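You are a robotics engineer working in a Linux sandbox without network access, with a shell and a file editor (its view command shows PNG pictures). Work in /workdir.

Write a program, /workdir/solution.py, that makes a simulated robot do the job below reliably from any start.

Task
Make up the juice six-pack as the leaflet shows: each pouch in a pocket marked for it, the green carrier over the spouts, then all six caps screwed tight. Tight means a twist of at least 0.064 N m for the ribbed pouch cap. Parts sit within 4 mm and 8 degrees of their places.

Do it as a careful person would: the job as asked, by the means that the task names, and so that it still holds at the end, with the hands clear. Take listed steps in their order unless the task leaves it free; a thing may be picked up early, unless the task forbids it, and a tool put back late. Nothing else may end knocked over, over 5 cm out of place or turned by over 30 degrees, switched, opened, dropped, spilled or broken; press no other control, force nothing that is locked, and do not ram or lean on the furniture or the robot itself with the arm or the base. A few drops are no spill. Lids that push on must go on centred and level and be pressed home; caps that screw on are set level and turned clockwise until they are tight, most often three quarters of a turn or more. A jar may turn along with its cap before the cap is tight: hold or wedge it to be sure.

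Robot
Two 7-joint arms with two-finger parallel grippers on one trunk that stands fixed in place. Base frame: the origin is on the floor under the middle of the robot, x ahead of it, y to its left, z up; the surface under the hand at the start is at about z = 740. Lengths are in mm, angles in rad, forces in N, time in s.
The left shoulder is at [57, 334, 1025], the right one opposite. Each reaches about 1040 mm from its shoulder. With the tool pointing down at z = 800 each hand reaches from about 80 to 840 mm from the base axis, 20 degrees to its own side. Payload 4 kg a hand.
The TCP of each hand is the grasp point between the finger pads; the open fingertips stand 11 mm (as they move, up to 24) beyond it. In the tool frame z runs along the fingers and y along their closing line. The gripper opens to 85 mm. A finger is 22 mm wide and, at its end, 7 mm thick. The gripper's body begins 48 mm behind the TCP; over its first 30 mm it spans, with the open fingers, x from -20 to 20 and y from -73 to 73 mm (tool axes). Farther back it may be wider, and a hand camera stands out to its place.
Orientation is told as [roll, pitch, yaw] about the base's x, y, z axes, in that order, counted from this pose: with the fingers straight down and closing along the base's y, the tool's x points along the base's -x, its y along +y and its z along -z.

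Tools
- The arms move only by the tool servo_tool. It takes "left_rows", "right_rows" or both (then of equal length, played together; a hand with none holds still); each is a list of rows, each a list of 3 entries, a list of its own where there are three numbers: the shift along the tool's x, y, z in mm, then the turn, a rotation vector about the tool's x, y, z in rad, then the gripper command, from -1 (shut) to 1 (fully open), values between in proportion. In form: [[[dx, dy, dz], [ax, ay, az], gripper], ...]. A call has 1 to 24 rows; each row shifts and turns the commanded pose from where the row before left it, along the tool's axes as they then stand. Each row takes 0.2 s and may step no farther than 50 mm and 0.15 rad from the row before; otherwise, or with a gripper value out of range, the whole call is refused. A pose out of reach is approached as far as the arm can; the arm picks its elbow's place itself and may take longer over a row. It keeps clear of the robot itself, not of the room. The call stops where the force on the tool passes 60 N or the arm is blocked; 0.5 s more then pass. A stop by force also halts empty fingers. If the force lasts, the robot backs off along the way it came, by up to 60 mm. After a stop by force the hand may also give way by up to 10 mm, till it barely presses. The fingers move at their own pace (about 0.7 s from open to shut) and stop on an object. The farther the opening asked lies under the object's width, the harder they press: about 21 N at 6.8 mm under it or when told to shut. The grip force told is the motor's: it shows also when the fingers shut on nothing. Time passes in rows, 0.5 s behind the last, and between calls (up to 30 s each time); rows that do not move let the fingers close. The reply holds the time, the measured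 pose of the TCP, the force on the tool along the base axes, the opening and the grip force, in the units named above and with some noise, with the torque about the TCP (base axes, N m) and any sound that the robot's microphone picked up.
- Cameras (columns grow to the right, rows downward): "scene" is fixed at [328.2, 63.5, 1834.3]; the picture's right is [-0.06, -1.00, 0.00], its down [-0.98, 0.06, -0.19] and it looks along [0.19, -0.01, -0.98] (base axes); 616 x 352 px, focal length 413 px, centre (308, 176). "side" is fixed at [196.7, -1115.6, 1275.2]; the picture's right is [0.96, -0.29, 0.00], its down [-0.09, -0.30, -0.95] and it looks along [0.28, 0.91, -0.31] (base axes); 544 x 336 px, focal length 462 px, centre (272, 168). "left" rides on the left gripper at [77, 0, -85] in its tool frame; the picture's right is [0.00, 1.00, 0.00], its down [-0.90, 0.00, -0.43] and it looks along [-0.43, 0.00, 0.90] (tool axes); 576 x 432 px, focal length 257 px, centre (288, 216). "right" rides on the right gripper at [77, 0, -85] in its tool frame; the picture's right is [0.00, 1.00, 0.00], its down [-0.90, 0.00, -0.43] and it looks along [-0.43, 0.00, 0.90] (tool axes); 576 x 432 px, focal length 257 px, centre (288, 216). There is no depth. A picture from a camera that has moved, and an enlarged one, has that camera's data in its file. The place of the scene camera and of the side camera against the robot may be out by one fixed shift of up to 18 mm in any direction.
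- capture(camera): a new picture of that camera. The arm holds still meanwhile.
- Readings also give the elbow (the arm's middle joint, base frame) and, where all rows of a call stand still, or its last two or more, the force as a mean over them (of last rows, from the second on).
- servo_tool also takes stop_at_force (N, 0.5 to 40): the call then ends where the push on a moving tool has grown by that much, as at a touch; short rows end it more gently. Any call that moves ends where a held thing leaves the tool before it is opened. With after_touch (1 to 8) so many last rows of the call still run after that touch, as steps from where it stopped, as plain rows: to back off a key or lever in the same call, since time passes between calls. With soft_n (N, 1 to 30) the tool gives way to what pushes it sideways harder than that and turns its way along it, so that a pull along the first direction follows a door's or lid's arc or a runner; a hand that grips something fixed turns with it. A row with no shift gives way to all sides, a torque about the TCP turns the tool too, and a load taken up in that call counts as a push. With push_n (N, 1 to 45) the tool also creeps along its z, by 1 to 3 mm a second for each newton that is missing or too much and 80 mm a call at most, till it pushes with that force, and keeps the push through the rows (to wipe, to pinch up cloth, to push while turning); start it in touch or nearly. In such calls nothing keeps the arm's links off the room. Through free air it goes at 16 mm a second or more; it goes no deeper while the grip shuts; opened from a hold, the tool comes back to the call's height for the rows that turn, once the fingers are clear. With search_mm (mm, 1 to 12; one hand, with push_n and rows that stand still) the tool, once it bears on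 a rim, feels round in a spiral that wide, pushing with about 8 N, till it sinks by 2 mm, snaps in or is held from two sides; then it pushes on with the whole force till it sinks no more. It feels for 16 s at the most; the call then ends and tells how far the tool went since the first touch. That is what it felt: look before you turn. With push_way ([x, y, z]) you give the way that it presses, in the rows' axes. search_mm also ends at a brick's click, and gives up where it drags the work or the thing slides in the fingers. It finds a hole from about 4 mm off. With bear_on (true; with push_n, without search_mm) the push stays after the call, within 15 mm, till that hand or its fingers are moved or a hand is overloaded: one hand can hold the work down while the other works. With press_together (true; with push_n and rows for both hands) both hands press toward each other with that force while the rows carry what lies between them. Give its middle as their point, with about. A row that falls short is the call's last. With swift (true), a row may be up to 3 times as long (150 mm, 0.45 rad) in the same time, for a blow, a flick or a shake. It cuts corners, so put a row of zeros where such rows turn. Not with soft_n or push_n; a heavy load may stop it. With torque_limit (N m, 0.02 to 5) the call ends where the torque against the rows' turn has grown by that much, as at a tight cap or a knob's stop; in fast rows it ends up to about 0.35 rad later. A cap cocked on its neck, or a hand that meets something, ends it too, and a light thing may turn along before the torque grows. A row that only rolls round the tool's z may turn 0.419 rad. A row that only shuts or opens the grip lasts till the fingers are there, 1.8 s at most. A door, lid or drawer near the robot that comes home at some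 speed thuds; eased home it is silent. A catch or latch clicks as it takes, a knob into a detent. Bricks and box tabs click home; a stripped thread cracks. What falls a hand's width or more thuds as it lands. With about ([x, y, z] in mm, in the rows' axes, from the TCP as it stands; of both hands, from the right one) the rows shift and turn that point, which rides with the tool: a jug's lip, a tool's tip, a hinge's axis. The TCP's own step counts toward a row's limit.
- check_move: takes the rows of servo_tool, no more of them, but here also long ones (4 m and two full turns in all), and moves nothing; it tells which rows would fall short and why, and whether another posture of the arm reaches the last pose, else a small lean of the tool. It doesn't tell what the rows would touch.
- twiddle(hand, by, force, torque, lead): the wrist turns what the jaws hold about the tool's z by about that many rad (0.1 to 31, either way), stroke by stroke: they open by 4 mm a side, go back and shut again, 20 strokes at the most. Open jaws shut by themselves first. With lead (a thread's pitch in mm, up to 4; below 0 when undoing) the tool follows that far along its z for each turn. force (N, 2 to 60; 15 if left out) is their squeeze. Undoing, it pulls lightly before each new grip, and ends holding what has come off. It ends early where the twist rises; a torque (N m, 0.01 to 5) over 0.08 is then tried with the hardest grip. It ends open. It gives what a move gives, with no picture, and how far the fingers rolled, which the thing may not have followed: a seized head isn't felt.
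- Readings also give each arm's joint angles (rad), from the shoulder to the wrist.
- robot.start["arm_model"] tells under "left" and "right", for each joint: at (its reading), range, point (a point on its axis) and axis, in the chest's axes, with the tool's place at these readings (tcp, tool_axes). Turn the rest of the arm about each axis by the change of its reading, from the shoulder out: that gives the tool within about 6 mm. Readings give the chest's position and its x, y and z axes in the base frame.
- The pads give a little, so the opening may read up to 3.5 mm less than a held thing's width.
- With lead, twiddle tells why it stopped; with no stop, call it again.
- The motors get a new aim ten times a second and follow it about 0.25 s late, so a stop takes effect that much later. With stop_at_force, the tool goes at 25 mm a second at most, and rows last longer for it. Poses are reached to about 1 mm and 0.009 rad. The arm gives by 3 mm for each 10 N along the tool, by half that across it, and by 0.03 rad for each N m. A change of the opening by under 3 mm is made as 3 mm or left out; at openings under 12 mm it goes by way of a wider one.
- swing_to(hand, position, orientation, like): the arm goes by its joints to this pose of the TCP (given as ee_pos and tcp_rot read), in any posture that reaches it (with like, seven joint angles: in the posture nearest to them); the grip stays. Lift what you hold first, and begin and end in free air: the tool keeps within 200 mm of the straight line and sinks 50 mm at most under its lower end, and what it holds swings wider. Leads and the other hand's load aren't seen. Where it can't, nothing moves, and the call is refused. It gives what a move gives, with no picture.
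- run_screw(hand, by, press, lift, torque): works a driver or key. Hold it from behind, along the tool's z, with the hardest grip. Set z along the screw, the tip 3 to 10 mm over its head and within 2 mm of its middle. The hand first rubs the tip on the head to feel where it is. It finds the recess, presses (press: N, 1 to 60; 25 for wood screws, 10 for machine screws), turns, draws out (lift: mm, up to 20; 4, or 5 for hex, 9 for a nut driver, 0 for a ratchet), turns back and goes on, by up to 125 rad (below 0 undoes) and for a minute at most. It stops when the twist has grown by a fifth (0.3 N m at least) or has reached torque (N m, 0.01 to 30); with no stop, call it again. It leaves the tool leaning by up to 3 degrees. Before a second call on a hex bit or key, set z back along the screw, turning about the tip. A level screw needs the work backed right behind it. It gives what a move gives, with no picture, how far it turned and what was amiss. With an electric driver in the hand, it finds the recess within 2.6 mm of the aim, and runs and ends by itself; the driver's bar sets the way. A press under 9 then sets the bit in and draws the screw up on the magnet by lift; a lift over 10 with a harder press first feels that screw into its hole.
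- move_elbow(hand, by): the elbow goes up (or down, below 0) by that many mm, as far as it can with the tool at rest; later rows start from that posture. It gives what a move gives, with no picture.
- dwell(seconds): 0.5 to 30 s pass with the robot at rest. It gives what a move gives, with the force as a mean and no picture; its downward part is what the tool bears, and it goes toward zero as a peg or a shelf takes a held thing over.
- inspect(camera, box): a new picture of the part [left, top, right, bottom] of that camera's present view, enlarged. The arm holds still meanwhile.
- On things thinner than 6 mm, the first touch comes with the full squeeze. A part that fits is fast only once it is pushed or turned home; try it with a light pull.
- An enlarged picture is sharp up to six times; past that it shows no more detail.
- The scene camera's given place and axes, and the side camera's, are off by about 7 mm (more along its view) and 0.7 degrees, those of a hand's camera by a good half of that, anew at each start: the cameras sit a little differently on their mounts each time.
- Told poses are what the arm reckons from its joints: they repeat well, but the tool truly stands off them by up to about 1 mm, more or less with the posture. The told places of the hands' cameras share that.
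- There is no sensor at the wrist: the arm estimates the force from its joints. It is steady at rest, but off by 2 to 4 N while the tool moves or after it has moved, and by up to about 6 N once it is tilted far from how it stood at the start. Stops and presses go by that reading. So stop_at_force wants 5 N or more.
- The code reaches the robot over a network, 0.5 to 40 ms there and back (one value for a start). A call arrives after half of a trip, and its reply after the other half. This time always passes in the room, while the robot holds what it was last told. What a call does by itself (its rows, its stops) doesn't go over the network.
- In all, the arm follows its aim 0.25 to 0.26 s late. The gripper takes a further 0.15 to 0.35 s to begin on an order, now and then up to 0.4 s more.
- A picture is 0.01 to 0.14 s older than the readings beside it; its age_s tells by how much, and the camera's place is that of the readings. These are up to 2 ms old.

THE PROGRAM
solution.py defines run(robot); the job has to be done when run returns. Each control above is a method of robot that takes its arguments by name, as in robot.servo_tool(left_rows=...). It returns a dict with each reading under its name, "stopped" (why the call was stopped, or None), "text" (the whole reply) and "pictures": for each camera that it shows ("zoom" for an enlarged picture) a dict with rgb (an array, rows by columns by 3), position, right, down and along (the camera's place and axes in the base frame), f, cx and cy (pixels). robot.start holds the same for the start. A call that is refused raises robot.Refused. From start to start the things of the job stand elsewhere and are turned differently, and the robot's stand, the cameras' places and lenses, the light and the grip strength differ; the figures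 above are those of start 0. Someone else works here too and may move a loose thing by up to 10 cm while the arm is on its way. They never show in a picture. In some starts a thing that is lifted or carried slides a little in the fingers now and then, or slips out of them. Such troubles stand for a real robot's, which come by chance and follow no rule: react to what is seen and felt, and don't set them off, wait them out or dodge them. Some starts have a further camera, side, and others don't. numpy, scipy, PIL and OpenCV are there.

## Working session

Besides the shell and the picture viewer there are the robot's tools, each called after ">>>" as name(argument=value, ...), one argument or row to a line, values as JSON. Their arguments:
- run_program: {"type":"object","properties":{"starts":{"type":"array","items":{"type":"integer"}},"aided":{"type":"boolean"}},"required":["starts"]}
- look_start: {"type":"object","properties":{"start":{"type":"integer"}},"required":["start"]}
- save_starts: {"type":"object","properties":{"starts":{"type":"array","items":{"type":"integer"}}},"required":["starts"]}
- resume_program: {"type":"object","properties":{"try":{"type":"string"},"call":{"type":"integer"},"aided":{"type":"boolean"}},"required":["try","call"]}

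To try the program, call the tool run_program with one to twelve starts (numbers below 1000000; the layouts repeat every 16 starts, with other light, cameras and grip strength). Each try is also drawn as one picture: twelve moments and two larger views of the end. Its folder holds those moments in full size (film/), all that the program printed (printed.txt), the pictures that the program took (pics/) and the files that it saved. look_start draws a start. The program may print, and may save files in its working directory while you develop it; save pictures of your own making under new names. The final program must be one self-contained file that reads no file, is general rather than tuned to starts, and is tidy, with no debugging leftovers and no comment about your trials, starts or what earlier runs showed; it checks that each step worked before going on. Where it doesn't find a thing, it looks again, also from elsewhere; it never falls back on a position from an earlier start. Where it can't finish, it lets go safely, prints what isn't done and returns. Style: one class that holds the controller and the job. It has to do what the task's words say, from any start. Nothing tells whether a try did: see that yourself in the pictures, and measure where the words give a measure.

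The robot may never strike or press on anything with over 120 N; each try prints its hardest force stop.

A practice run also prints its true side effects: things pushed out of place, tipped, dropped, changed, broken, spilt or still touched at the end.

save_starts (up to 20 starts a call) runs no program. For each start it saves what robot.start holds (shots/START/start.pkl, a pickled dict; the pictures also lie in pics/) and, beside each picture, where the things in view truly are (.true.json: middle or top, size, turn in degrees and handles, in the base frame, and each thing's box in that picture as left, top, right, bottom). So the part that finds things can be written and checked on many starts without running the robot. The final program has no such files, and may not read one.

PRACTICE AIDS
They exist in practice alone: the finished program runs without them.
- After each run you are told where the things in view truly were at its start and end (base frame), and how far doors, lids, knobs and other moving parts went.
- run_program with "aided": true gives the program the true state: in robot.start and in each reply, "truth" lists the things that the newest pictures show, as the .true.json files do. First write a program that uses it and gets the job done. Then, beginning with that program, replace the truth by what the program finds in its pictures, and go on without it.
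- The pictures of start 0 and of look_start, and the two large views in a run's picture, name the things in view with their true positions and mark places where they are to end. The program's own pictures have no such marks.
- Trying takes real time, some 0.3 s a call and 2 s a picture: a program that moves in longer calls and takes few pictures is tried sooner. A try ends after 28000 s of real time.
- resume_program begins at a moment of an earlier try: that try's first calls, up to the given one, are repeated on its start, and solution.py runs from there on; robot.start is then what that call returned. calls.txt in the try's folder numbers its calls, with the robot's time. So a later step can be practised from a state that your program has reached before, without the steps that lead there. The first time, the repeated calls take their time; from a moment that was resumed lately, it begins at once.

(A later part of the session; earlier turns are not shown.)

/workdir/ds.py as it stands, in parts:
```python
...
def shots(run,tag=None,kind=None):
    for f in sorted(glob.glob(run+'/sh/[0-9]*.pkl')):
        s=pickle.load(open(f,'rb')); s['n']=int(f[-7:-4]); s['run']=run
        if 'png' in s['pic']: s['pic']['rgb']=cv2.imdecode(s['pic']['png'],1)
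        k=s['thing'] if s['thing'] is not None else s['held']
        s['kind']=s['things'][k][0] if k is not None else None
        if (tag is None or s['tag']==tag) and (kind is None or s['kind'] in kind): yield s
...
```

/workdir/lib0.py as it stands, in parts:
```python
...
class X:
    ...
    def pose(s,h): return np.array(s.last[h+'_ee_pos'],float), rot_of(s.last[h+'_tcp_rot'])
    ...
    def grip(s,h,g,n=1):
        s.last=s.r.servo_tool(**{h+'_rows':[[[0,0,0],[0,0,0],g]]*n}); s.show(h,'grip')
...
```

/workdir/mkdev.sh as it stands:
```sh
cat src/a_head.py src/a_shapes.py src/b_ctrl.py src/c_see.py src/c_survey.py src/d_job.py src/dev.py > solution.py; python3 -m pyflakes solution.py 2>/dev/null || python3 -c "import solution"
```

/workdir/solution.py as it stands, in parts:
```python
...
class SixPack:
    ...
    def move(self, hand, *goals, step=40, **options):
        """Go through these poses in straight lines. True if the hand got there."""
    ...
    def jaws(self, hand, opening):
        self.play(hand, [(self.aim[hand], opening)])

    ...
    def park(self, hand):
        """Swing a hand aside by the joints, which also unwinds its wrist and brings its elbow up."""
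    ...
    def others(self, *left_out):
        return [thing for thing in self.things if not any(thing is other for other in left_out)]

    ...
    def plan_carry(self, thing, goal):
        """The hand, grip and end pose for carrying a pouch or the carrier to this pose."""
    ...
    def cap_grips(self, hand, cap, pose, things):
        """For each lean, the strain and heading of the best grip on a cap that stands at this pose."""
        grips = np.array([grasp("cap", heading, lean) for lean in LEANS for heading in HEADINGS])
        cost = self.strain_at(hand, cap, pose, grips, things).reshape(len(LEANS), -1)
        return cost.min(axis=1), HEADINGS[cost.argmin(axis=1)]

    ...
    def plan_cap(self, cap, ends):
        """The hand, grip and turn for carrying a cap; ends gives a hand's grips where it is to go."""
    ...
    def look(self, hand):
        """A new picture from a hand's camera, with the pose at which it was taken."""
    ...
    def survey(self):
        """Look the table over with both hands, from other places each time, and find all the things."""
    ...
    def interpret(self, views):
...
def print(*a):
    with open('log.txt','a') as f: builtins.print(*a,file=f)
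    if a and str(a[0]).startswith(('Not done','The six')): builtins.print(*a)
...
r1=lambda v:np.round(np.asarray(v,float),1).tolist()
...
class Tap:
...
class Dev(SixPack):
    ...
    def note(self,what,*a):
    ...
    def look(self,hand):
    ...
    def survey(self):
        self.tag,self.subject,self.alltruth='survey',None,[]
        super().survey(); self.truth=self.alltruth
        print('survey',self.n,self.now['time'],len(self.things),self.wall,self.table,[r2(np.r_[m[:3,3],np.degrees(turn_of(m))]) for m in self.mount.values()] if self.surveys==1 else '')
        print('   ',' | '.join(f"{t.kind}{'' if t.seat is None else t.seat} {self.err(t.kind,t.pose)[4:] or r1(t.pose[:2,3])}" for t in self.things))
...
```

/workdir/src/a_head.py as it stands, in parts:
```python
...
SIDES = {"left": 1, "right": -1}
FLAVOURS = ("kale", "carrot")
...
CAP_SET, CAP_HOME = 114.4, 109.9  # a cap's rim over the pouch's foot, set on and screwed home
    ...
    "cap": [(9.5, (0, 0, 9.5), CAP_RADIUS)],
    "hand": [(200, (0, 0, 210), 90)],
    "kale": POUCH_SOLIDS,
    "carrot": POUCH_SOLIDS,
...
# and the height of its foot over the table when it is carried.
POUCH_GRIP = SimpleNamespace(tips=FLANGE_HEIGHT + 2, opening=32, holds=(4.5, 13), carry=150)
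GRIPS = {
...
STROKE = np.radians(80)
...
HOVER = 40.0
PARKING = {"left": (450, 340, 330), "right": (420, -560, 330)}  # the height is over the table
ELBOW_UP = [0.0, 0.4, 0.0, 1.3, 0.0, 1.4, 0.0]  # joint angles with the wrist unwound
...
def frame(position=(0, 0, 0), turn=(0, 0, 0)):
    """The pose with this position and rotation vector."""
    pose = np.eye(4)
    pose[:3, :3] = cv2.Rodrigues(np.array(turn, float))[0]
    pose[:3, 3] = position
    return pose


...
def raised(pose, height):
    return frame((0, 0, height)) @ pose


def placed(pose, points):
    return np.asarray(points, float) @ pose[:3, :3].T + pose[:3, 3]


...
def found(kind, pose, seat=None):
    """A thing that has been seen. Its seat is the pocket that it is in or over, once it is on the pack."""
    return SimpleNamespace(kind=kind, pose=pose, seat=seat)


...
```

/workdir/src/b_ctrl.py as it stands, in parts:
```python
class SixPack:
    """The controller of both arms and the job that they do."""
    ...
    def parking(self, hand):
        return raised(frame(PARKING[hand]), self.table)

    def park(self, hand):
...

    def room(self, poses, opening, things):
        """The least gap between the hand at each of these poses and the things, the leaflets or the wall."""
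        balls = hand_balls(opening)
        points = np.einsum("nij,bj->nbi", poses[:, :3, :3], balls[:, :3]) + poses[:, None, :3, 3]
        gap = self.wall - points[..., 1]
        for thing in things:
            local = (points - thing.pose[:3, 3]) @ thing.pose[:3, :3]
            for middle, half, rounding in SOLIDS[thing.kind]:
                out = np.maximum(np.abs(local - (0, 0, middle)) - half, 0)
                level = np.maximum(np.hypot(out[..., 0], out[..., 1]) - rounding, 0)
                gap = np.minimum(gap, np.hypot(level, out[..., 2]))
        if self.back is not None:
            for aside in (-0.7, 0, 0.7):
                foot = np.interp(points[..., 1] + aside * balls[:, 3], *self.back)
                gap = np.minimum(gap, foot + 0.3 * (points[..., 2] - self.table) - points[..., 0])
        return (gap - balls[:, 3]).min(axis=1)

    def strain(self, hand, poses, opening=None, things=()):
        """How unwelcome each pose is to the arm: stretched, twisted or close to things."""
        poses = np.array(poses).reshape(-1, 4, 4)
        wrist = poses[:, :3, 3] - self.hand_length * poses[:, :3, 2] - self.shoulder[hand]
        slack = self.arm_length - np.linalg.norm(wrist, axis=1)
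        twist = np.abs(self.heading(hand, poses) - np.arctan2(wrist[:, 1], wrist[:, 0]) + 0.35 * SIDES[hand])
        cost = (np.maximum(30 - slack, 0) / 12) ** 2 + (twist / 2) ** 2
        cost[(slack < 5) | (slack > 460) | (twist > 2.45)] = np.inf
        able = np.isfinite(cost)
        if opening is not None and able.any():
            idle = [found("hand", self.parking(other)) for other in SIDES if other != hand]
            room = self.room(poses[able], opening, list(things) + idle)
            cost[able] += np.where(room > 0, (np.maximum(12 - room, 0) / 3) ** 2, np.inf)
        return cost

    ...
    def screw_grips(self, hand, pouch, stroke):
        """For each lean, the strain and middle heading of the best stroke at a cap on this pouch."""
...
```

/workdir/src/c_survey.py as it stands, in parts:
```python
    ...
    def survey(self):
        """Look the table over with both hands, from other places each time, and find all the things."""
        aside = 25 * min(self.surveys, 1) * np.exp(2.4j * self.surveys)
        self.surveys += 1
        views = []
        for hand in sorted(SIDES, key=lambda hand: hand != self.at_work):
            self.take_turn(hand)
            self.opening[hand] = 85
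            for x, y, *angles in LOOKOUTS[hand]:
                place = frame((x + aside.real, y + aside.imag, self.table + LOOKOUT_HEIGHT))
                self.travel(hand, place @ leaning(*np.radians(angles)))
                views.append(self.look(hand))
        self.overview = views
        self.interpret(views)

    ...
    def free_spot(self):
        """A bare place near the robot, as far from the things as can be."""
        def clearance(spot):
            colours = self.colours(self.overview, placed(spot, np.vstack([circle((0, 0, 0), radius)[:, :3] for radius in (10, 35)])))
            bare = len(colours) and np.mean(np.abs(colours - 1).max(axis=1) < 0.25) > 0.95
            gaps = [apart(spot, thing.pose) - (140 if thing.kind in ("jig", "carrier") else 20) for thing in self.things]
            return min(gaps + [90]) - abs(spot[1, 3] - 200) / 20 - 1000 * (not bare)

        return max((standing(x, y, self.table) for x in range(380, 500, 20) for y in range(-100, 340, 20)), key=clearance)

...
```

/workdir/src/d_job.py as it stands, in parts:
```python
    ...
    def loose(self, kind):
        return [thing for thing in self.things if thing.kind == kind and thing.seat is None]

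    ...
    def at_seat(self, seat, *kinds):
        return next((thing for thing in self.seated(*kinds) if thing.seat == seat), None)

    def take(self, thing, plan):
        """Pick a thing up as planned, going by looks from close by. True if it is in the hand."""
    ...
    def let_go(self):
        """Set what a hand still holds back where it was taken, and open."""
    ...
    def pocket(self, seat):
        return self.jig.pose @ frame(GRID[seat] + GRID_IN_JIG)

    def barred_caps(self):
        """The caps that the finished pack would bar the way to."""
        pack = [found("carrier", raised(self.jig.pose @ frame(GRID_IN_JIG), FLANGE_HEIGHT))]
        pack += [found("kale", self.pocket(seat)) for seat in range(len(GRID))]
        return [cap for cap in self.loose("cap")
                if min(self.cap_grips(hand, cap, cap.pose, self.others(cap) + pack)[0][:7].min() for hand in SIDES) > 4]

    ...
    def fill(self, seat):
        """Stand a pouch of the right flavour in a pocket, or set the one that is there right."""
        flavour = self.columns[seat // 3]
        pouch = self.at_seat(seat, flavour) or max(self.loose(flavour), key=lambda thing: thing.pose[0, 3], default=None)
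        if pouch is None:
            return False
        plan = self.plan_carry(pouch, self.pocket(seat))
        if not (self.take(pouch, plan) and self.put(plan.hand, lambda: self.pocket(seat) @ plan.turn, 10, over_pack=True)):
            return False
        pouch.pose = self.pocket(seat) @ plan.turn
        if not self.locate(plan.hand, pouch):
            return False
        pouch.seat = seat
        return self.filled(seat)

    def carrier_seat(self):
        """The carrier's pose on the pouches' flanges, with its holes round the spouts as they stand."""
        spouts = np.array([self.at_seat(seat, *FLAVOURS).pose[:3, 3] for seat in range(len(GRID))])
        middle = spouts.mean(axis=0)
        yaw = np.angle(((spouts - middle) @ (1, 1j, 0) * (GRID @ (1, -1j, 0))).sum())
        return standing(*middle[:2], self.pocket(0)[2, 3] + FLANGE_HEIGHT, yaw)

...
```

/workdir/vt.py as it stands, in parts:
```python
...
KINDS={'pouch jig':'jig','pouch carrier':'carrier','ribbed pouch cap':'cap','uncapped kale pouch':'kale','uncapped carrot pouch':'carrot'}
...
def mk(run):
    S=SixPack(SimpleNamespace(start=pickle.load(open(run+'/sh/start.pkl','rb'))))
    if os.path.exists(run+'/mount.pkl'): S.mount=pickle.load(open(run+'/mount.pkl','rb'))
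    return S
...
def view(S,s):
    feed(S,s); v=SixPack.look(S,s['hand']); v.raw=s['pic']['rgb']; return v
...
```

```bash
cd /workdir && python3 - <<'E'
def sub(f,a,b):
    s=open(f).read(); assert s.count(a)==1,(f,a,s.count(a)); open(f,'w').write(s.replace(a,b))
sub('src/a_head.py','holds=(4.5, 13), carry=150','holds=(4.5, 13), carry=160')
sub('src/d_job.py','self.pocket(seat) @ plan.turn, 10, over_pack','self.pocket(seat) @ plan.turn, 15, over_pack')
E
sh mkdev.sh; cp solution.py dev_020.py
cat > q.py <<'E'
from vt import *
for run in sorted(glob.glob('runs/019_*')+glob.glob('runs/020_start2[49]')+glob.glob('runs/020_start3[01]')):
    vs=[s for s in shots(run,'survey')][:6]; S=mk(run); S.interpret([view(S,s) for s in vs])
    out=[]
    for carry in (150,160):
        POUCH_GRIP.carry=carry; keep=list(S.things); poses=[(t.pose,t.seat) for t in keep]; row=[]
        for fl in FLAVOURS:
            for seat in sorted(range(6),key=lambda s:-S.pocket(s)[0,3]):
                if S.columns[seat//3]!=fl: continue
                p=max(S.loose(fl),key=lambda t:t.pose[0,3]); pl=S.plan_carry(p,S.pocket(seat)); p.pose=S.pocket(seat)@pl.turn; p.seat=seat
                row.append((pl.cost,np.degrees(np.arccos(-pl.grip[2,2]))))
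        for t,(a,b) in zip(keep,poses): t.pose,t.seat=a,b
        out.append(np.max(row,axis=0))
    print(run,*out)
E
python3 q.py
cat >> solution.py <<'E'
def run(robot):
    d=Dev(Tap(robot))
    for h in SIDES: d.park(h)
    d.survey()
    jobs=[(c,h) for c,h in zip(sorted(d.loose('cap'),key=lambda t:t.pose[0,3]),(60,100,140,180))]
    P=sorted(d.loose('kale')+d.loose('carrot'),key=lambda t:t.pose[0,3])
    jobs+=[(P[0],60),(P[1],100),(P[5],150)]
    for t,h in jobs:
        plan=d.plan_cap(t,lambda hand:d.cap_grips(hand,t,t.pose,d.others(t))) if t.kind=='cap' else d.plan_carry(t,d.pocket(0))
        p=t.pose
        if not d.take(t,plan): d.let_go(); continue
        hand=plan.hand
        d.move(hand,raised(d.aim[hand],h-40)); d.jaws(hand,60); d.held[hand]=None
        d.move(hand,raised(d.aim[hand],max(10,150-h))); d.look(hand)
        print('DROP',t.kind,h,[(r1(np.array(u['centre'])-p[:3,3]),u['tilt']) for u in d.truth if KINDS.get(u['name'])==t.kind and (u['tilt']>2 or np.hypot(*(u['centre']-p[:3,3])[:2])<35)])
    d.survey()
E
```

```text
runs/019_start16 [ 1.68 30.  ] [ 1.68 30.  ]
runs/019_start17 [ 2.24 40.  ] [ 2.24 40.  ]
runs/019_start18 [ 1.26 20.  ] [ 1.26 20.  ]
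runs/019_start19 [ 1.48 25.  ] [ 1.48 25.  ]
runs/019_start20 [ 1.69 30.  ] [ 1.89 30.  ]
runs/019_start21 [ 1.39 25.  ] [ 1.39 25.  ]
runs/019_start22 [ 1.54 25.  ] [ 1.54 25.  ]
runs/019_start23 [ 1.16 20.  ] [ 1.16 20.  ]
runs/019_start25 [ 1.04 15.  ] [ 1.21 20.  ]
runs/019_start26 [ 1.5 25. ] [ 1.5 25. ]
runs/019_start27 [ 1.53 25.  ] [ 1.6 25. ]
runs/019_start28 [ 1.43 25.  ] [ 1.43 25.  ]
runs/020_start24 [ 1.76 25.  ] [ 1.8 30. ]
runs/020_start29 [ 1.85 30.  ] [ 1.86 30.  ]
runs/020_start30 [ 1.75 30.  ] [ 1.75 30.  ]
runs/020_start31 [ 1.74 25.  ] [ 1.78 30.  ]
```

>>> run_program(
  starts=[0,2,5,8],
  aided=true,
)

```text
start 0: the program ran to its end; ended at 110 s after 62 calls; force stops 4, the hardest at 64 N; side effects: none; picture: runs/021_start0/film.png
truly, at the start (base frame, mm): pouch jig middle [639.0, 88.0, 762.0], turned -83.0 degrees; uncapped kale pouch middle [585.0, -270.0, 806.0], turned -87.0 degrees; uncapped kale pouch middle [655.0, -270.0, 806.0], turned -92.0 degrees; uncapped kale pouch middle [725.0, -271.0, 806.0], turned -89.0 degrees; uncapped carrot pouch middle [585.0, -150.0, 806.0], turned -93.0 degrees; uncapped carrot pouch middle [655.0, -150.0, 806.0], turned -88.0 degrees; uncapped carrot pouch middle [725.0, -151.0, 806.0], turned -90.0 degrees; pouch carrier middle [676.0, 333.0, 761.0], turned -89.0 degrees; ribbed pouch cap middle [488.0, 54.0, 749.0], turned -126.0 degrees; ribbed pouch cap middle [464.0, 231.0, 749.0], turned 114.0 degrees; ribbed pouch cap middle [513.0, 319.0, 749.0], turned -79.0 degrees; ribbed pouch cap middle [392.0, 360.0, 749.0], turned -148.0 degrees; ribbed pouch cap middle [482.0, 157.0, 749.0], turned 132.0 degrees; ribbed pouch cap middle [342.0, 246.0, 749.0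], turned -44.0 degrees; pouch tray middle [655.0, -210.0, 748.0], turned -90.0 degrees; cheese potato middle [523.0, -426.0, 764.0], turned 1.0 degrees
truly, at the end (base frame, mm): pouch jig middle [639.0, 88.0, 762.0], turned -83.0 degrees; uncapped kale pouch middle [585.0, -270.0, 806.0], turned -87.0 degrees; uncapped kale pouch middle [655.0, -270.0, 806.0], turned -92.0 degrees; uncapped kale pouch middle [725.0, -271.0, 806.0], turned -89.0 degrees; uncapped carrot pouch middle [585.0, -150.0, 806.0], turned -93.0 degrees; uncapped carrot pouch middle [655.0, -150.0, 806.0], turned -88.0 degrees; uncapped carrot pouch middle [725.0, -151.0, 806.0], turned -90.0 degrees; pouch carrier middle [676.0, 333.0, 761.0], turned -89.0 degrees; ribbed pouch cap middle [488.0, 54.0, 749.0], turned -126.0 degrees; ribbed pouch cap middle [464.0, 231.0, 749.0], turned 114.0 degrees; ribbed pouch cap middle [513.0, 319.0, 749.0], turned -79.0 degrees; ribbed pouch cap middle [453.0, 394.0, 754.0], turned 124.0 degrees; ribbed pouch cap middle [482.0, 157.0, 749.0], turned 132.0 degrees; ribbed pouch cap middle [336.0, 246.0, 749.0], turned -42.0 degrees; cheese potato middle [525.0, -594.0, 764.0], turned -177.0 degrees; cheese potato middle [525.0, -508.0, 764.0], turned 176.0 degrees

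start 2: the program ran to its end; ended at 154 s after 102 calls; force stops 0; side effects: none; picture: runs/021_start2/film.png
truly, at the start (base frame, mm): pouch jig middle [621.0, 2.0, 762.0], turned -91.0 degrees; uncapped kale pouch middle [494.0, -363.0, 806.0], turned -85.0 degrees; uncapped kale pouch middle [564.0, -360.0, 806.0], turned -90.0 degrees; uncapped kale pouch middle [634.0, -358.0, 806.0], turned -87.0 degrees; uncapped carrot pouch middle [489.0, -243.0, 806.0], turned -91.0 degrees; uncapped carrot pouch middle [559.0, -240.0, 806.0], turned -86.0 degrees; uncapped carrot pouch middle [629.0, -238.0, 806.0], turned -88.0 degrees; pouch carrier middle [696.0, 228.0, 761.0], turned -88.0 degrees; ribbed pouch cap middle [456.0, -103.0, 749.0], turned -158.0 degrees; ribbed pouch cap middle [762.0, 66.0, 749.0], turned -52.0 degrees; ribbed pouch cap middle [401.0, 6.0, 749.0], turned 176.0 degrees; ribbed pouch cap middle [472.0, 182.0, 749.0], turned 23.0 degrees; ribbed pouch cap middle [479.0, 26.0, 749.0], turned 94.0 degrees; ribbed pouch cap middle [529.0, 181.0, 749.0], turned -168.0 degrees; pouch tray middle [561.0, -300.0, 748.0], turned -88.0 degrees; cheese potato middle [523.0, -525.0, 764.0], turned 1.0 degrees
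truly, at the end (base frame, mm): pouch jig middle [621.0, 2.0, 762.0], turned -91.0 degrees; uncapped kale pouch middle [494.0, -363.0, 806.0], turned -86.0 degrees; uncapped kale pouch middle [564.0, -360.0, 806.0], turned -90.0 degrees; uncapped kale pouch middle [633.0, -358.0, 806.0], turned -96.0 degrees; uncapped carrot pouch middle [490.0, -243.0, 806.0], turned -95.0 degrees; uncapped carrot pouch middle [559.0, -240.0, 806.0], turned -86.0 degrees; uncapped carrot pouch middle [629.0, -238.0, 806.0], turned -88.0 degrees; pouch carrier middle [696.0, 228.0, 761.0], turned -88.0 degrees; ribbed pouch cap middle [455.0, -103.0, 749.0], turned -174.0 degrees; ribbed pouch cap middle [762.0, 66.0, 749.0], turned -52.0 degrees; ribbed pouch cap middle [380.0, 14.0, 754.0], turned -117.0 degrees; ribbed pouch cap middle [517.0, 234.0, 749.0], turned 25.0 degrees; ribbed pouch cap middle [476.0, 31.0, 749.0], turned 85.0 degrees; ribbed pouch cap middle [529.0, 181.0, 749.0], turned -168.0 degrees; cheese potato middle [523.0, -525.0, 764.0], turned 1.0 degrees; cheese potato middle [525.0, -608.0, 764.0], turned 176.0 degrees

start 5: the program ran to its end; ended at 170 s after 114 calls; force stops 0; side effects: none; picture: runs/021_start5/film.png
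truly, at the start (base frame, mm): pouch jig middle [636.0, 48.0, 762.0], turned -79.0 degrees; uncapped kale pouch middle [607.0, -299.0, 806.0], turned -87.0 degrees; uncapped kale pouch middle [677.0, -299.0, 806.0], turned -92.0 degrees; uncapped kale pouch middle [747.0, -300.0, 806.0], turned -89.0 degrees; uncapped carrot pouch middle [607.0, -179.0, 806.0], turned -93.0 degrees; uncapped carrot pouch middle [677.0, -179.0, 806.0], turned -88.0 degrees; uncapped carrot pouch middle [747.0, -180.0, 806.0], turned -90.0 degrees; pouch carrier middle [745.0, 332.0, 761.0], turned -95.0 degrees; ribbed pouch cap middle [516.0, 332.0, 749.0], turned -174.0 degrees; ribbed pouch cap middle [463.0, 1.0, 749.0], turned -10.0 degrees; ribbed pouch cap middle [566.0, 303.0, 749.0], turned -4.0 degrees; ribbed pouch cap middle [443.0, 70.0, 749.0], turned 45.0 degrees; ribbed pouch cap middle [614.0, 399.0, 749.0], turned 106.0 degrees; ribbed pouch cap middle [433.0, 229.0, 749.0], turned 170.0 degrees; cheese potato middle [575.0, -644.0, 764.0], turned -177.0 degrees; cheese potato middle [575.0, -558.0, 764.0], turned 176.0 degrees
truly, at the end (base frame, mm): pouch jig middle [636.0, 48.0, 762.0], turned -79.0 degrees; uncapped kale pouch middle [607.0, -299.0, 806.0], turned -88.0 degrees; uncapped kale pouch middle [677.0, -299.0, 806.0], turned -92.0 degrees; uncapped kale pouch middle [747.0, -300.0, 806.0], turned -89.0 degrees; uncapped carrot pouch middle [607.0, -179.0, 806.0], turned -98.0 degrees; uncapped carrot pouch middle [677.0, -179.0, 806.0], turned -88.0 degrees; uncapped carrot pouch middle [747.0, -179.0, 806.0], turned -97.0 degrees; pouch carrier middle [745.0, 332.0, 761.0], turned -95.0 degrees; ribbed pouch cap middle [355.0, 209.0, 754.0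], turned -145.0 degrees; ribbed pouch cap middle [461.0, 4.0, 749.0], turned -16.0 degrees; ribbed pouch cap middle [566.0, 303.0, 749.0], turned -4.0 degrees; ribbed pouch cap middle [449.0, 73.0, 749.0], turned 41.0 degrees; ribbed pouch cap middle [614.0, 399.0, 749.0], turned 106.0 degrees; ribbed pouch cap middle [406.0, 188.0, 749.0], turned 131.0 degrees; cheese potato middle [575.0, -558.0, 764.0], turned 176.0 degrees; cheese potato middle [573.0, -476.0, 764.0], turned 1.0 degrees

start 8: the program ran to its end; ended at 182 s after 117 calls; force stops 0; side effects: none; picture: runs/021_start8/film.png
truly, at the start (base frame, mm): pouch jig middle [562.0, 159.0, 762.0], turned 177.0 degrees; uncapped kale pouch middle [644.0, -206.0, 806.0], turned -71.0 degrees; uncapped kale pouch middle [711.0, -187.0, 806.0], turned -76.0 degrees; uncapped kale pouch middle [779.0, -168.0, 806.0], turned -73.0 degrees; uncapped carrot pouch middle [611.0, -90.0, 806.0], turned -77.0 degrees; uncapped carrot pouch middle [679.0, -71.0, 806.0], turned -72.0 degrees; uncapped carrot pouch middle [746.0, -52.0, 806.0], turned -74.0 degrees; pouch carrier middle [665.0, 375.0, 761.0], turned 85.0 degrees; ribbed pouch cap middle [501.0, 442.0, 749.0], turned -97.0 degrees; ribbed pouch cap middle [406.0, 104.0, 749.0], turned -120.0 degrees; ribbed pouch cap middle [515.0, 494.0, 749.0], turned -104.0 degrees; ribbed pouch cap middle [363.0, 410.0, 749.0], turned 146.0 degrees; ribbed pouch cap middle [611.0, 545.0, 749.0], turned -5.0 degrees; ribbed pouch cap middle [706.0, 144.0, 749.0], turned -78.0 degrees; cheese potato middle [525.0, -544.0, 764.0], turned -177.0 degrees; cheese potato middle [525.0, -458.0, 764.0], turned 176.0 degrees
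truly, at the end (base frame, mm): pouch jig middle [562.0, 159.0, 762.0], turned 177.0 degrees; uncapped kale pouch middle [533.0, -260.0, 755.0], turned -78.0 degrees; uncapped kale pouch middle [627.0, -193.0, 762.0], turned -88.0 degrees; uncapped kale pouch middle [719.0, -212.0, 771.0], turned -62.0 degrees; uncapped carrot pouch middle [610.0, -91.0, 806.0], turned -77.0 degrees; uncapped carrot pouch middle [679.0, -71.0, 806.0], turned -72.0 degrees; uncapped carrot pouch middle [746.0, -52.0, 806.0], turned -74.0 degrees; pouch carrier middle [665.0, 375.0, 761.0], turned 85.0 degrees; ribbed pouch cap middle [483.0, 443.0, 754.0], turned -82.0 degrees; ribbed pouch cap middle [406.0, 105.0, 749.0], turned -119.0 degrees; ribbed pouch cap middle [516.0, 493.0, 749.0], turned -102.0 degrees; ribbed pouch cap middle [392.0, 423.0, 749.0], turned 79.0 degrees; ribbed pouch cap middle [611.0, 545.0, 749.0], turned -5.0 degrees; ribbed pouch cap middle [706.0, 144.0, 749.0], turned -78.0 degrees; cheese potato middle [525.0, -544.0, 764.0], turned -177.0 degrees; cheese potato middle [525.0, -458.0, 764.0], turned 176.0 degrees
```

```bash
cd /workdir && cp dev_020.py solution.py; for r in runs/021_*; do echo $r; grep "DROP\|!" $r/log.txt | cut -c1-200; done
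```

```text
runs/021_start0
DROP cap 60 [([-5.0, 0.0, 9.0], 0)]
DROP cap 100 [([62.5, 35.5, 14.0], 90)]
  !play right 78.1 stopped in row 12 (left hand): the force on the tool passed its limit at 60 N (the readings are from after the stop) (hand on the other arm); the commanded pose is now the measured 
  !TAKE cap right [462.5, 232.5] cost 0.2 lean 10 46.0 0.1
  !play right 80.9 stopped in row 10 (right hand): the force on the tool passed its limit at 60 N (the readings are from after the stop) (hand on the other arm); the commanded pose is now the measured
  !TAKE cap right [480.5, 157.5] cost 0.0 lean 0 46.0 0.2
  !play right 83.4 stopped in row 9 (left hand): the arm was blocked (hand on the other arm); the commanded pose is now the measured one [472.8, 87.1, 960.8] [581.0, -271.3, 918.0] [0.6, -2.2, 1.7] 32
  !TAKE kale right [584.0, -268.5] cost 0.9 lean 15 32.0 0.1
  !play right 84.7 None [469.0, 87.9, 977.4] [472.8, 87.1, 1000.4] [-2.3, 0.9, -19.7] 32.0
  !play right 86.6 stopped in row 7 (left hand): the arm was blocked (hand on the other arm); the commanded pose is now the measured one [454.5, -6.2, 1007.0] [445.5, -235.5, 1031.8] [-6.0, -8.5, -3.6
  !play left 87.8 None [470.9, 78.0, 1122.7] [581.4, -146.8, 918.0] [4.5, 16.0, 11.4] 48.8
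  !TAKE carrot left [584.0, -150.0] cost 0.8 lean 15 48.8 20.6
  !play right 91.5 stopped in row 7 (left hand): the arm was blocked (hand on the other arm); the commanded pose is now the measured one [566.0, 18.8, 1009.4] [721.9, -152.8, 918.0] [1.0, -6.6, 4.4] 3
  !TAKE carrot right [725.0, -150.0] cost 0.8 lean 15 32.0 0.0
  !play right 93.6 stopped in row 8 (right hand): the force on the tool passed its limit at 60 N (the readings are from after the stop) (hand on the other arm); the commanded pose is now the measured 
  !play right 95.7 stopped in row 8 (right hand): the force on the tool passed its limit at 64 N (the readings are from after the stop) (hand on the other arm); the commanded pose is now the measured 
  !play right 98.1 stopped in row 10 (left hand): the arm was blocked; the commanded pose is now the measured one [481.3, -62.4, 1032.3] [406.1, -173.1, 1075.0] [-5.8, -2.0, 0.0] 85.2
  !play left 104.7 None [437.2, 105.6, 1110.7] [377.4, 326.9, 1075.5] [1.7, -2.3, -0.5] 85.2
runs/021_start2
DROP cap 60 [([-21.0, 8.0, 14.0], 88)]
DROP cap 100 [([-1.5, 0.5, 9.0], 0), ([-76.5, 117.5, 14.0], 88)]
  !LOC 13 cap [0.15, 0.19] [0.0, 0.0] err [-56.0, 0.5, 0.5]
  !TAKE cap right [473.0, 181.5] cost 0.0 lean 0 46.5 0.1
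DROP cap 180 [([-99.0, -11.5, 14.0], 88), ([-3.0, 5.5, 9.0], 0)]
DROP carrot 60 [([2.0, 0.0, 62.0], 0)]
DROP kale 100 [([0.0, 0.0, 62.0], 0)]
DROP kale 150 [([-0.5, 0.5, 62.0], 0)]
runs/021_start5
DROP cap 60 [([-30.5, -34.0, 9.0], 180)]
DROP cap 100 [([7.5, 4.0, 9.0], 0), ([-39.5, 125.0, 9.0], 180)]
DROP cap 140 [([-1.5, 4.0, 9.0], 0), ([-60.5, 194.0, 9.0], 180)]
  !play right 105.1 None [510.0, 320.4, 923.3] [511.4, 323.3, 949.1] [2.0, 4.3, -12.7] 27.9
  !play right 107.4 stopped in row 1 (right hand): the arm was blocked (hand on the other arm); the commanded pose is now the measured one [509.2, 319.5, 923.7] [510.0, 320.4, 933.2] [-3.1, -0.6, -0.1
DROP cap 180 [([-160.0, -122.5, 14.0], 89), ([-109.0, -143.5, 9.0], 180)]
DROP kale 60 [([0.5, 1.0, 62.0], 0)]
DROP carrot 100 [([-1.0, 1.0, 62.0], 0)]
DROP carrot 150 [([-0.5, 1.0, 62.0], 0)]
  !play left 164.8 None [378.4, 324.0, 1080.7] [377.4, 326.9, 1075.5] [-0.2, -0.4, 0.7] 85.2
runs/021_start8
DROP cap 60 [([30.0, 12.0, 9.0], 180)]
DROP cap 100 [([0.5, 0.0, 9.0], 0), ([-13.5, 318.0, 9.0], 180)]
DROP cap 140 [([-18.5, -0.5, 14.0], 88), ([-109.5, -19.5, 9.0], 180)]
DROP cap 180 [([-32.0, -52.0, 14.0], 88), ([1.0, -2.0, 9.0], 0), ([-123.0, -72.0, 9.0], 180)]
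DROP carrot 60 [([-2.5, -1.0, 62.0], 0)]
DROP kale 100 [([-77.5, -41.5, 18.0], 106)]
DROP kale 150 [([-247.5, -93.5, 11.0], 96), ([-153.5, -26.5, 18.0], 90), ([-61.5, -45.5, 27.0], 82)]
```

```bash
cd /workdir && grep -n "" runs/021_start0/log.txt | sed -n 5,18p | cut -c1-330; sed -n 24,50p runs/021_start0/calls.txt | tr '\n' ';'; ls runs/021_start0/film; grep -B4 -A2 "play right 105.1" runs/021_start5/log.txt | cut -c1-200
```

```text
5:  loc 7 cap [0.98, 1.0] [0.8, -0.8] err [-0.2, -0.8, 0.5]
6:  loc 8 cap [0.83, 0.66] [0.2, 1.0] err [-0.0, 0.2, 0.5]
7:  take cap right [342.0, 246.2] cost 0.1 lean 5 28.1 20.7
8:DROP cap 60 [([-5.0, 0.0, 9.0], 0)]
9:  loc 10 cap [0.96, 1.0] [2.0, 0.5] err [0.5, -1.0, 0.5]
10:  loc 11 cap [0.94, 1.0] [0.1, 0.2] err [0.5, -0.8, 0.5]
11:  take cap right [392.5, 359.2] cost 0.5 lean 30 27.6 20.9
12:DROP cap 100 [([62.5, 35.5, 14.0], 90)]
13:  !play right 78.1 stopped in row 12 (left hand): the force on the tool passed its limit at 60 N (the readings are from after the stop) (hand on the other arm); the commanded pose is now the measured one [437.2, 256.0, 920.9] [461.5, 229.9, 808.5] [-4.5, 1.6, 1.5] 46.0
14:  !TAKE cap right [462.5, 232.5] cost 0.2 lean 10 46.0 0.1
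15:  !play right 80.9 stopped in row 10 (right hand): the force on the tool passed its limit at 60 N (the readings are from after the stop) (hand on the other arm); the commanded pose is now the measured one [458.3, 187.2, 937.2] [480.5, 157.5, 807.0] [-1.0, 0.5, 1.3] 46.0
16:  !TAKE cap right [480.5, 157.5] cost 0.0 lean 0 46.0 0.2
17:  !play right 83.4 stopped in row 9 (left hand): the arm was blocked (hand on the other arm); the commanded pose is now the measured one [472.8, 87.1, 960.8] [581.0, -271.3, 918.0] [0.6, -2.2, 1.7] 32.0
18:  !TAKE kale right [584.0, -268.5] cost 0.9 lean 15 32.0 0.1
24 57.7 s servo_tool;25 59.1 s servo_tool;26 60.4 s servo_tool;27 60.4 s capture;28 63.9 s servo_tool;29 63.9 s capture;30 64.7 s servo_tool;31 67.4 s servo_tool;32 67.5 s capture;33 68.2 s servo_tool;34 69.8 s servo_tool;35 71.2 s servo_tool;36 72.4 s servo_tool;37 73.8 s servo_tool;38 74.8 s servo_tool;39 74.9 s capture;40 78.1 s servo_tool;41 80.9 s servo_tool;42 83.4 s servo_tool;43 84.7 s servo_tool;44 86.6 s servo_tool;45 87.8 s servo_tool;46 89.7 s swing_to;47 91.5 s servo_tool;48 93.6 s servo_tool;49 93.6 s capture;50 95.7 s servo_tool;00_0s.png
01_8s.png
02_21s.png
03_29s.png
04_50s.png
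05_64s.png
06_70s.png
07_81s.png
08_87s.png
09_94s.png
10_110s.png
11_110s.png
DROP cap 140 [([-1.5, 4.0, 9.0], 0), ([-60.5, 194.0, 9.0], 180)]
  loc 16 cap [0.95, 1.0] [0.4, -0.1] err [-0.6, -0.6, 0.5]
  loc 17 cap [0.93, 1.0] [0.3, 0.0] err [-0.3, -0.5, 0.5]
  take cap right [515.7, 331.5] cost 0.7 lean 35 27.9 43.4
  !play right 105.1 None [510.0, 320.4, 923.3] [511.4, 323.3, 949.1] [2.0, 4.3, -12.7] 27.9
  !play right 107.4 stopped in row 1 (right hand): the arm was blocked (hand on the other arm); the commanded pose is now the measured one [509.2, 319.5, 923.7] [510.0, 320.4, 933.2] [-3.1, -0.6, -0.1
DROP cap 180 [([-160.0, -122.5, 14.0], 89), ([-109.0, -143.5, 9.0], 180)]
```

View /workdir/runs/021_start0/film.png

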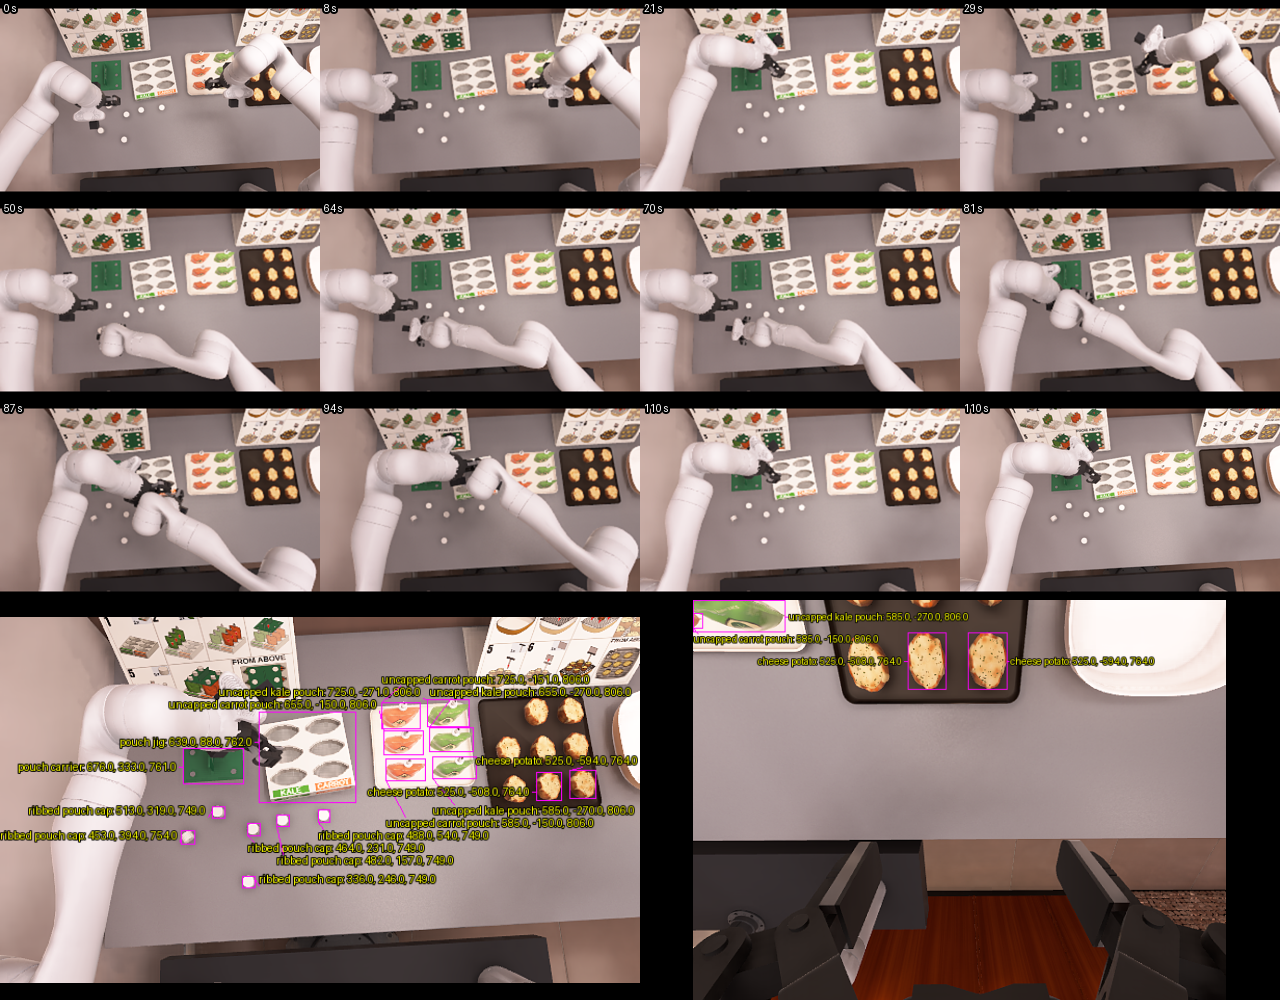

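```bash
cd /workdir && python3 - <<'E'
def sub(f,a,b):
    s=open(f).read(); assert s.count(a)==1,(f,a,s.count(a)); open(f,'w').write(s.replace(a,b))
sub('src/a_head.py','''    "hand": [(200, (0, 0, 210), 90)],
''','')
sub('src/a_head.py','PARKING = {"left": (450, 340, 330)','PARKING = {"left": (450, 420, 330)')
f='src/b_ctrl.py'
sub(f,'''        return raised(frame(PARKING[hand]), self.table)
''','''        x, y, height = PARKING[hand]
        return frame((x, min(y, self.wall - 130), self.table + height))
''')
sub(f,'''    def room(self, poses, opening, things):
        """The least gap between the hand at each of these poses and the things, the leaflets or the wall."""
''','''    def room(self, hand, poses, opening, things):
        """At each pose, the least gap from the hand to the things, the leaflets, the wall or the other hand's side."""
''')
sub(f,'''        gap = self.wall - points[..., 1]
''','''        left, right = self.parking("left")[1, 3] - 90, self.parking("right")[1, 3] + 90
        gap = left - points[..., 1] if hand == "right" else np.minimum(self.wall - points[..., 1], points[..., 1] - right)
''')
sub(f,'''            idle = [found("hand", self.parking(other)) for other in SIDES if other != hand]
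            room = self.room(poses[able], opening, list(things) + idle)
''','''            room = self.room(hand, poses[able], opening, things)
''')
f='src/c_survey.py'
sub(f,'for hand in sorted(SIDES, key=lambda hand: hand != self.at_work):','for hand in ("left", "right") if self.jig and self.at_work == "left" else ("right", "left"):')
sub(f,'for y in range(-100, 340, 20))','for y in range(-120, 200, 20))')
E
cat > plans.py <<'E'
from vt import *
for run in sorted(glob.glob('runs/019_*')+glob.glob('runs/020_start2[49]')+glob.glob('runs/020_start3[01]')):
    vs=[s for s in shots(run,'survey')][:6]; S=mk(run); S.interpret([view(S,s) for s in vs]); row=[]
    for c in S.barred_caps():
        sp=S.free_spot() if S.overview else None
        S.overview=[view(S,s) for s in vs]; sp=S.free_spot(); pl=S.plan_cap(c,lambda hand:S.cap_grips(hand,c,sp,S.others(c))); row.append(f"B{pl.hand[0]}{pl.cost:.1f}{sp[:2,3]}"); c.pose=sp
    seats=sorted(range(6),key=lambda s:-S.pocket(s)[0,3])
    for fl in FLAVOURS:
        for seat in seats:
            if S.columns[seat//3]!=fl: continue
            p=max(S.loose(fl),key=lambda t:t.pose[0,3]); pl=S.plan_carry(p,S.pocket(seat)); p.pose=S.pocket(seat)@pl.turn; p.seat=seat
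            row.append(f"{pl.hand[0]}{pl.cost:.1f}")
    pl=S.plan_carry(S.carrier,S.carrier_seat()); row.append(f"C{pl.hand[0]}{pl.cost:.1f}"); S.carrier.pose=S.carrier_seat(); S.carrier.seat=0; S.at_work=pl.hand
    for seat in seats:
        pouch=S.at_seat(seat,*FLAVOURS); ends={h:S.screw_grips(h,pouch,0) for h in SIDES}
        pl,c=min([(S.plan_cap(c,ends.get),c) for c in S.loose('cap')],key=lambda x:x[0].cost); c.seat=seat; c.pose=frame(placed(pouch.pose,(0,0,CAP_HOME))); S.at_work=pl.hand
        ch={h:S.screw_grips(h,pouch,STROKE)[0].min()+(h!=S.at_work) for h in SIDES}; S.at_work=min(ch,key=ch.get)
        row.append(f"{pl.hand[0]}{pl.cost:.1f}/{S.at_work[0]}{ch[S.at_work]:.1f}")
    print(run[14:],S.wall,int(max(S.pocket(s)[1,3] for s in range(6))),' '.join(row))
E
python3 plans.py
```

```text
16 602 148 r1.7 r1.3 r0.9 r1.3 r0.8 r0.3 Cl0.5 l0.7/l0.7 l0.0/l0.2 l0.0/l0.1 l0.0/l0.1 l0.0/l0.1 l0.2/l0.1
17 602 147 Br1.7[380. 180.] r2.2 r1.7 r1.5 r1.6 l1.3 r0.8 Cl1.0 l1.4/l1.6 l1.0/l1.1 l0.7/l0.8 l0.4/l0.4 l0.0/l0.2 l0.0/l0.1
18 498 55 Bl1.3[380. 180.] r1.3 r0.9 r0.5 r0.6 r0.3 r0.0 Cl0.7 l0.4/l0.4 l1.0/l1.0 l0.0/l0.1 l0.4/l0.4 l0.0/l0.1 l0.8/l0.1
19 602 127 r1.5 r0.9 r0.7 r0.8 r0.3 r0.0 Cl0.5 l0.0/l0.1 l0.4/l0.4 l0.0/l0.1 l0.0/l0.1 l0.0/l0.1 l1.2/l0.1
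20 598 147 r1.1 r0.9 r0.4 r1.9 r1.4 l0.9 Cl0.6 l0.5/l0.6 l0.7/l0.8 l0.0/l0.1 l0.0/l0.2 l0.0/l0.1 l0.1/l0.1
21 550 111 r1.4 r1.0 r0.6 r1.1 r0.5 r0.0 Cl1.0 l1.0/l1.0 l0.2/l0.3 l0.3/l0.4 l0.0/l0.1 l0.0/l0.1 l0.0/l0.2
22 502 47 r1.5 r1.0 r0.8 r0.8 r0.4 r0.0 Cl1.0 l0.7/l0.8 l1.4/l1.4 l0.0/l0.2 l0.7/l0.8 l0.1/l0.1 l0.1/l0.2
23 550 90 Bl1.5[ 380. -120.] r0.7 r0.1 r0.1 r1.2 r0.7 r0.3 Cl0.5 l0.0/l0.1 l0.4/l0.4 l0.0/l0.2 l0.0/l0.1 l0.0/l0.1 l0.0/l0.1
25 498 17 r1.2 r0.7 r0.2 r0.5 r0.0 r0.0 Cl1.0 r1.3/r0.4 r0.8/r0.9 r0.0/r0.1 r0.4/r0.4 r0.9/r0.2 l1.0/l0.1
26 550 75 r1.5 r0.9 r0.7 r1.1 r0.6 r0.0 Cl0.4 l0.5/l0.6 l1.0/l1.1 l0.0/l0.1 l0.3/l0.4 l0.0/l0.1 l0.1/l0.2
27 550 123 r1.1 r0.4 r0.1 r1.6 r1.1 r0.8 Cl1.0 l0.3/l0.4 l0.4/l0.4 l0.3/l0.4 l0.0/l0.1 l0.0/l0.1 l0.0/l0.1
28 598 134 Bl1.3[380. 180.] r1.4 r1.0 r0.7 r0.8 r0.3 r0.0 Cl0.4 l0.0/l0.1 l0.4/l0.4 l0.0/l0.1 l0.0/l0.1 l0.0/l0.1 l0.1/l0.1
24 650 209 r1.8 r1.4 r1.0 r1.3 r0.7 r0.3 Cl0.6 l0.0/l0.1 l0.0/l0.1 l0.1/l0.1 l0.0/l0.2 l0.9/l0.1 l1.4/l0.1
29 498 69 r1.1 r0.6 r0.1 r1.9 r1.4 r1.1 Cl6.2 l1.2/l1.3 l1.3/l1.4 l1.4/r1.6 r0.7/r0.8 l1.0/l0.1 l0.0/l0.1
30 602 120 r1.8 r1.4 r1.0 r1.2 r0.8 r0.3 Cl0.5 l0.7/l0.7 l1.0/l1.1 l0.0/l0.1 l0.4/l0.4 l0.0/l0.1 l0.0/l0.1
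31 602 150 Bl1.4[380. -20.] r1.8 r1.2 r1.0 r1.1 r0.6 r0.1 Cl0.4 l0.0/l0.1 l0.4/l0.4 l0.0/l0.1 l0.0/l0.1 l0.0/l0.1 l0.0/l0.1
```

```bash
cd /workdir && cat > mkclean.py <<'E'
s=''.join(open('src/'+f).read() for f in ('a_head.py','a_shapes.py','b_ctrl.py','c_see.py','c_survey.py','d_job.py'))
s=''.join(l for l in s.splitlines(True) if not l.lstrip().startswith('self.note('))
assert 'note' not in s
open('solution.py','w').write(s+'\n\ndef run(robot):\n    SixPack(robot).run()\n')
E
python3 mkclean.py; python3 -c "import solution"; wc solution.py; awk 'length>125' solution.py | wc -l; ls runs/020_start33; cat runs/020_start33/printed.txt | cut -c1-200
```

```text
 1105  7172 58660 solution.py
10
calls.txt
film
film.png
log.txt
pics
printed.txt
sh
solution.py
The six-pack is made up.
```

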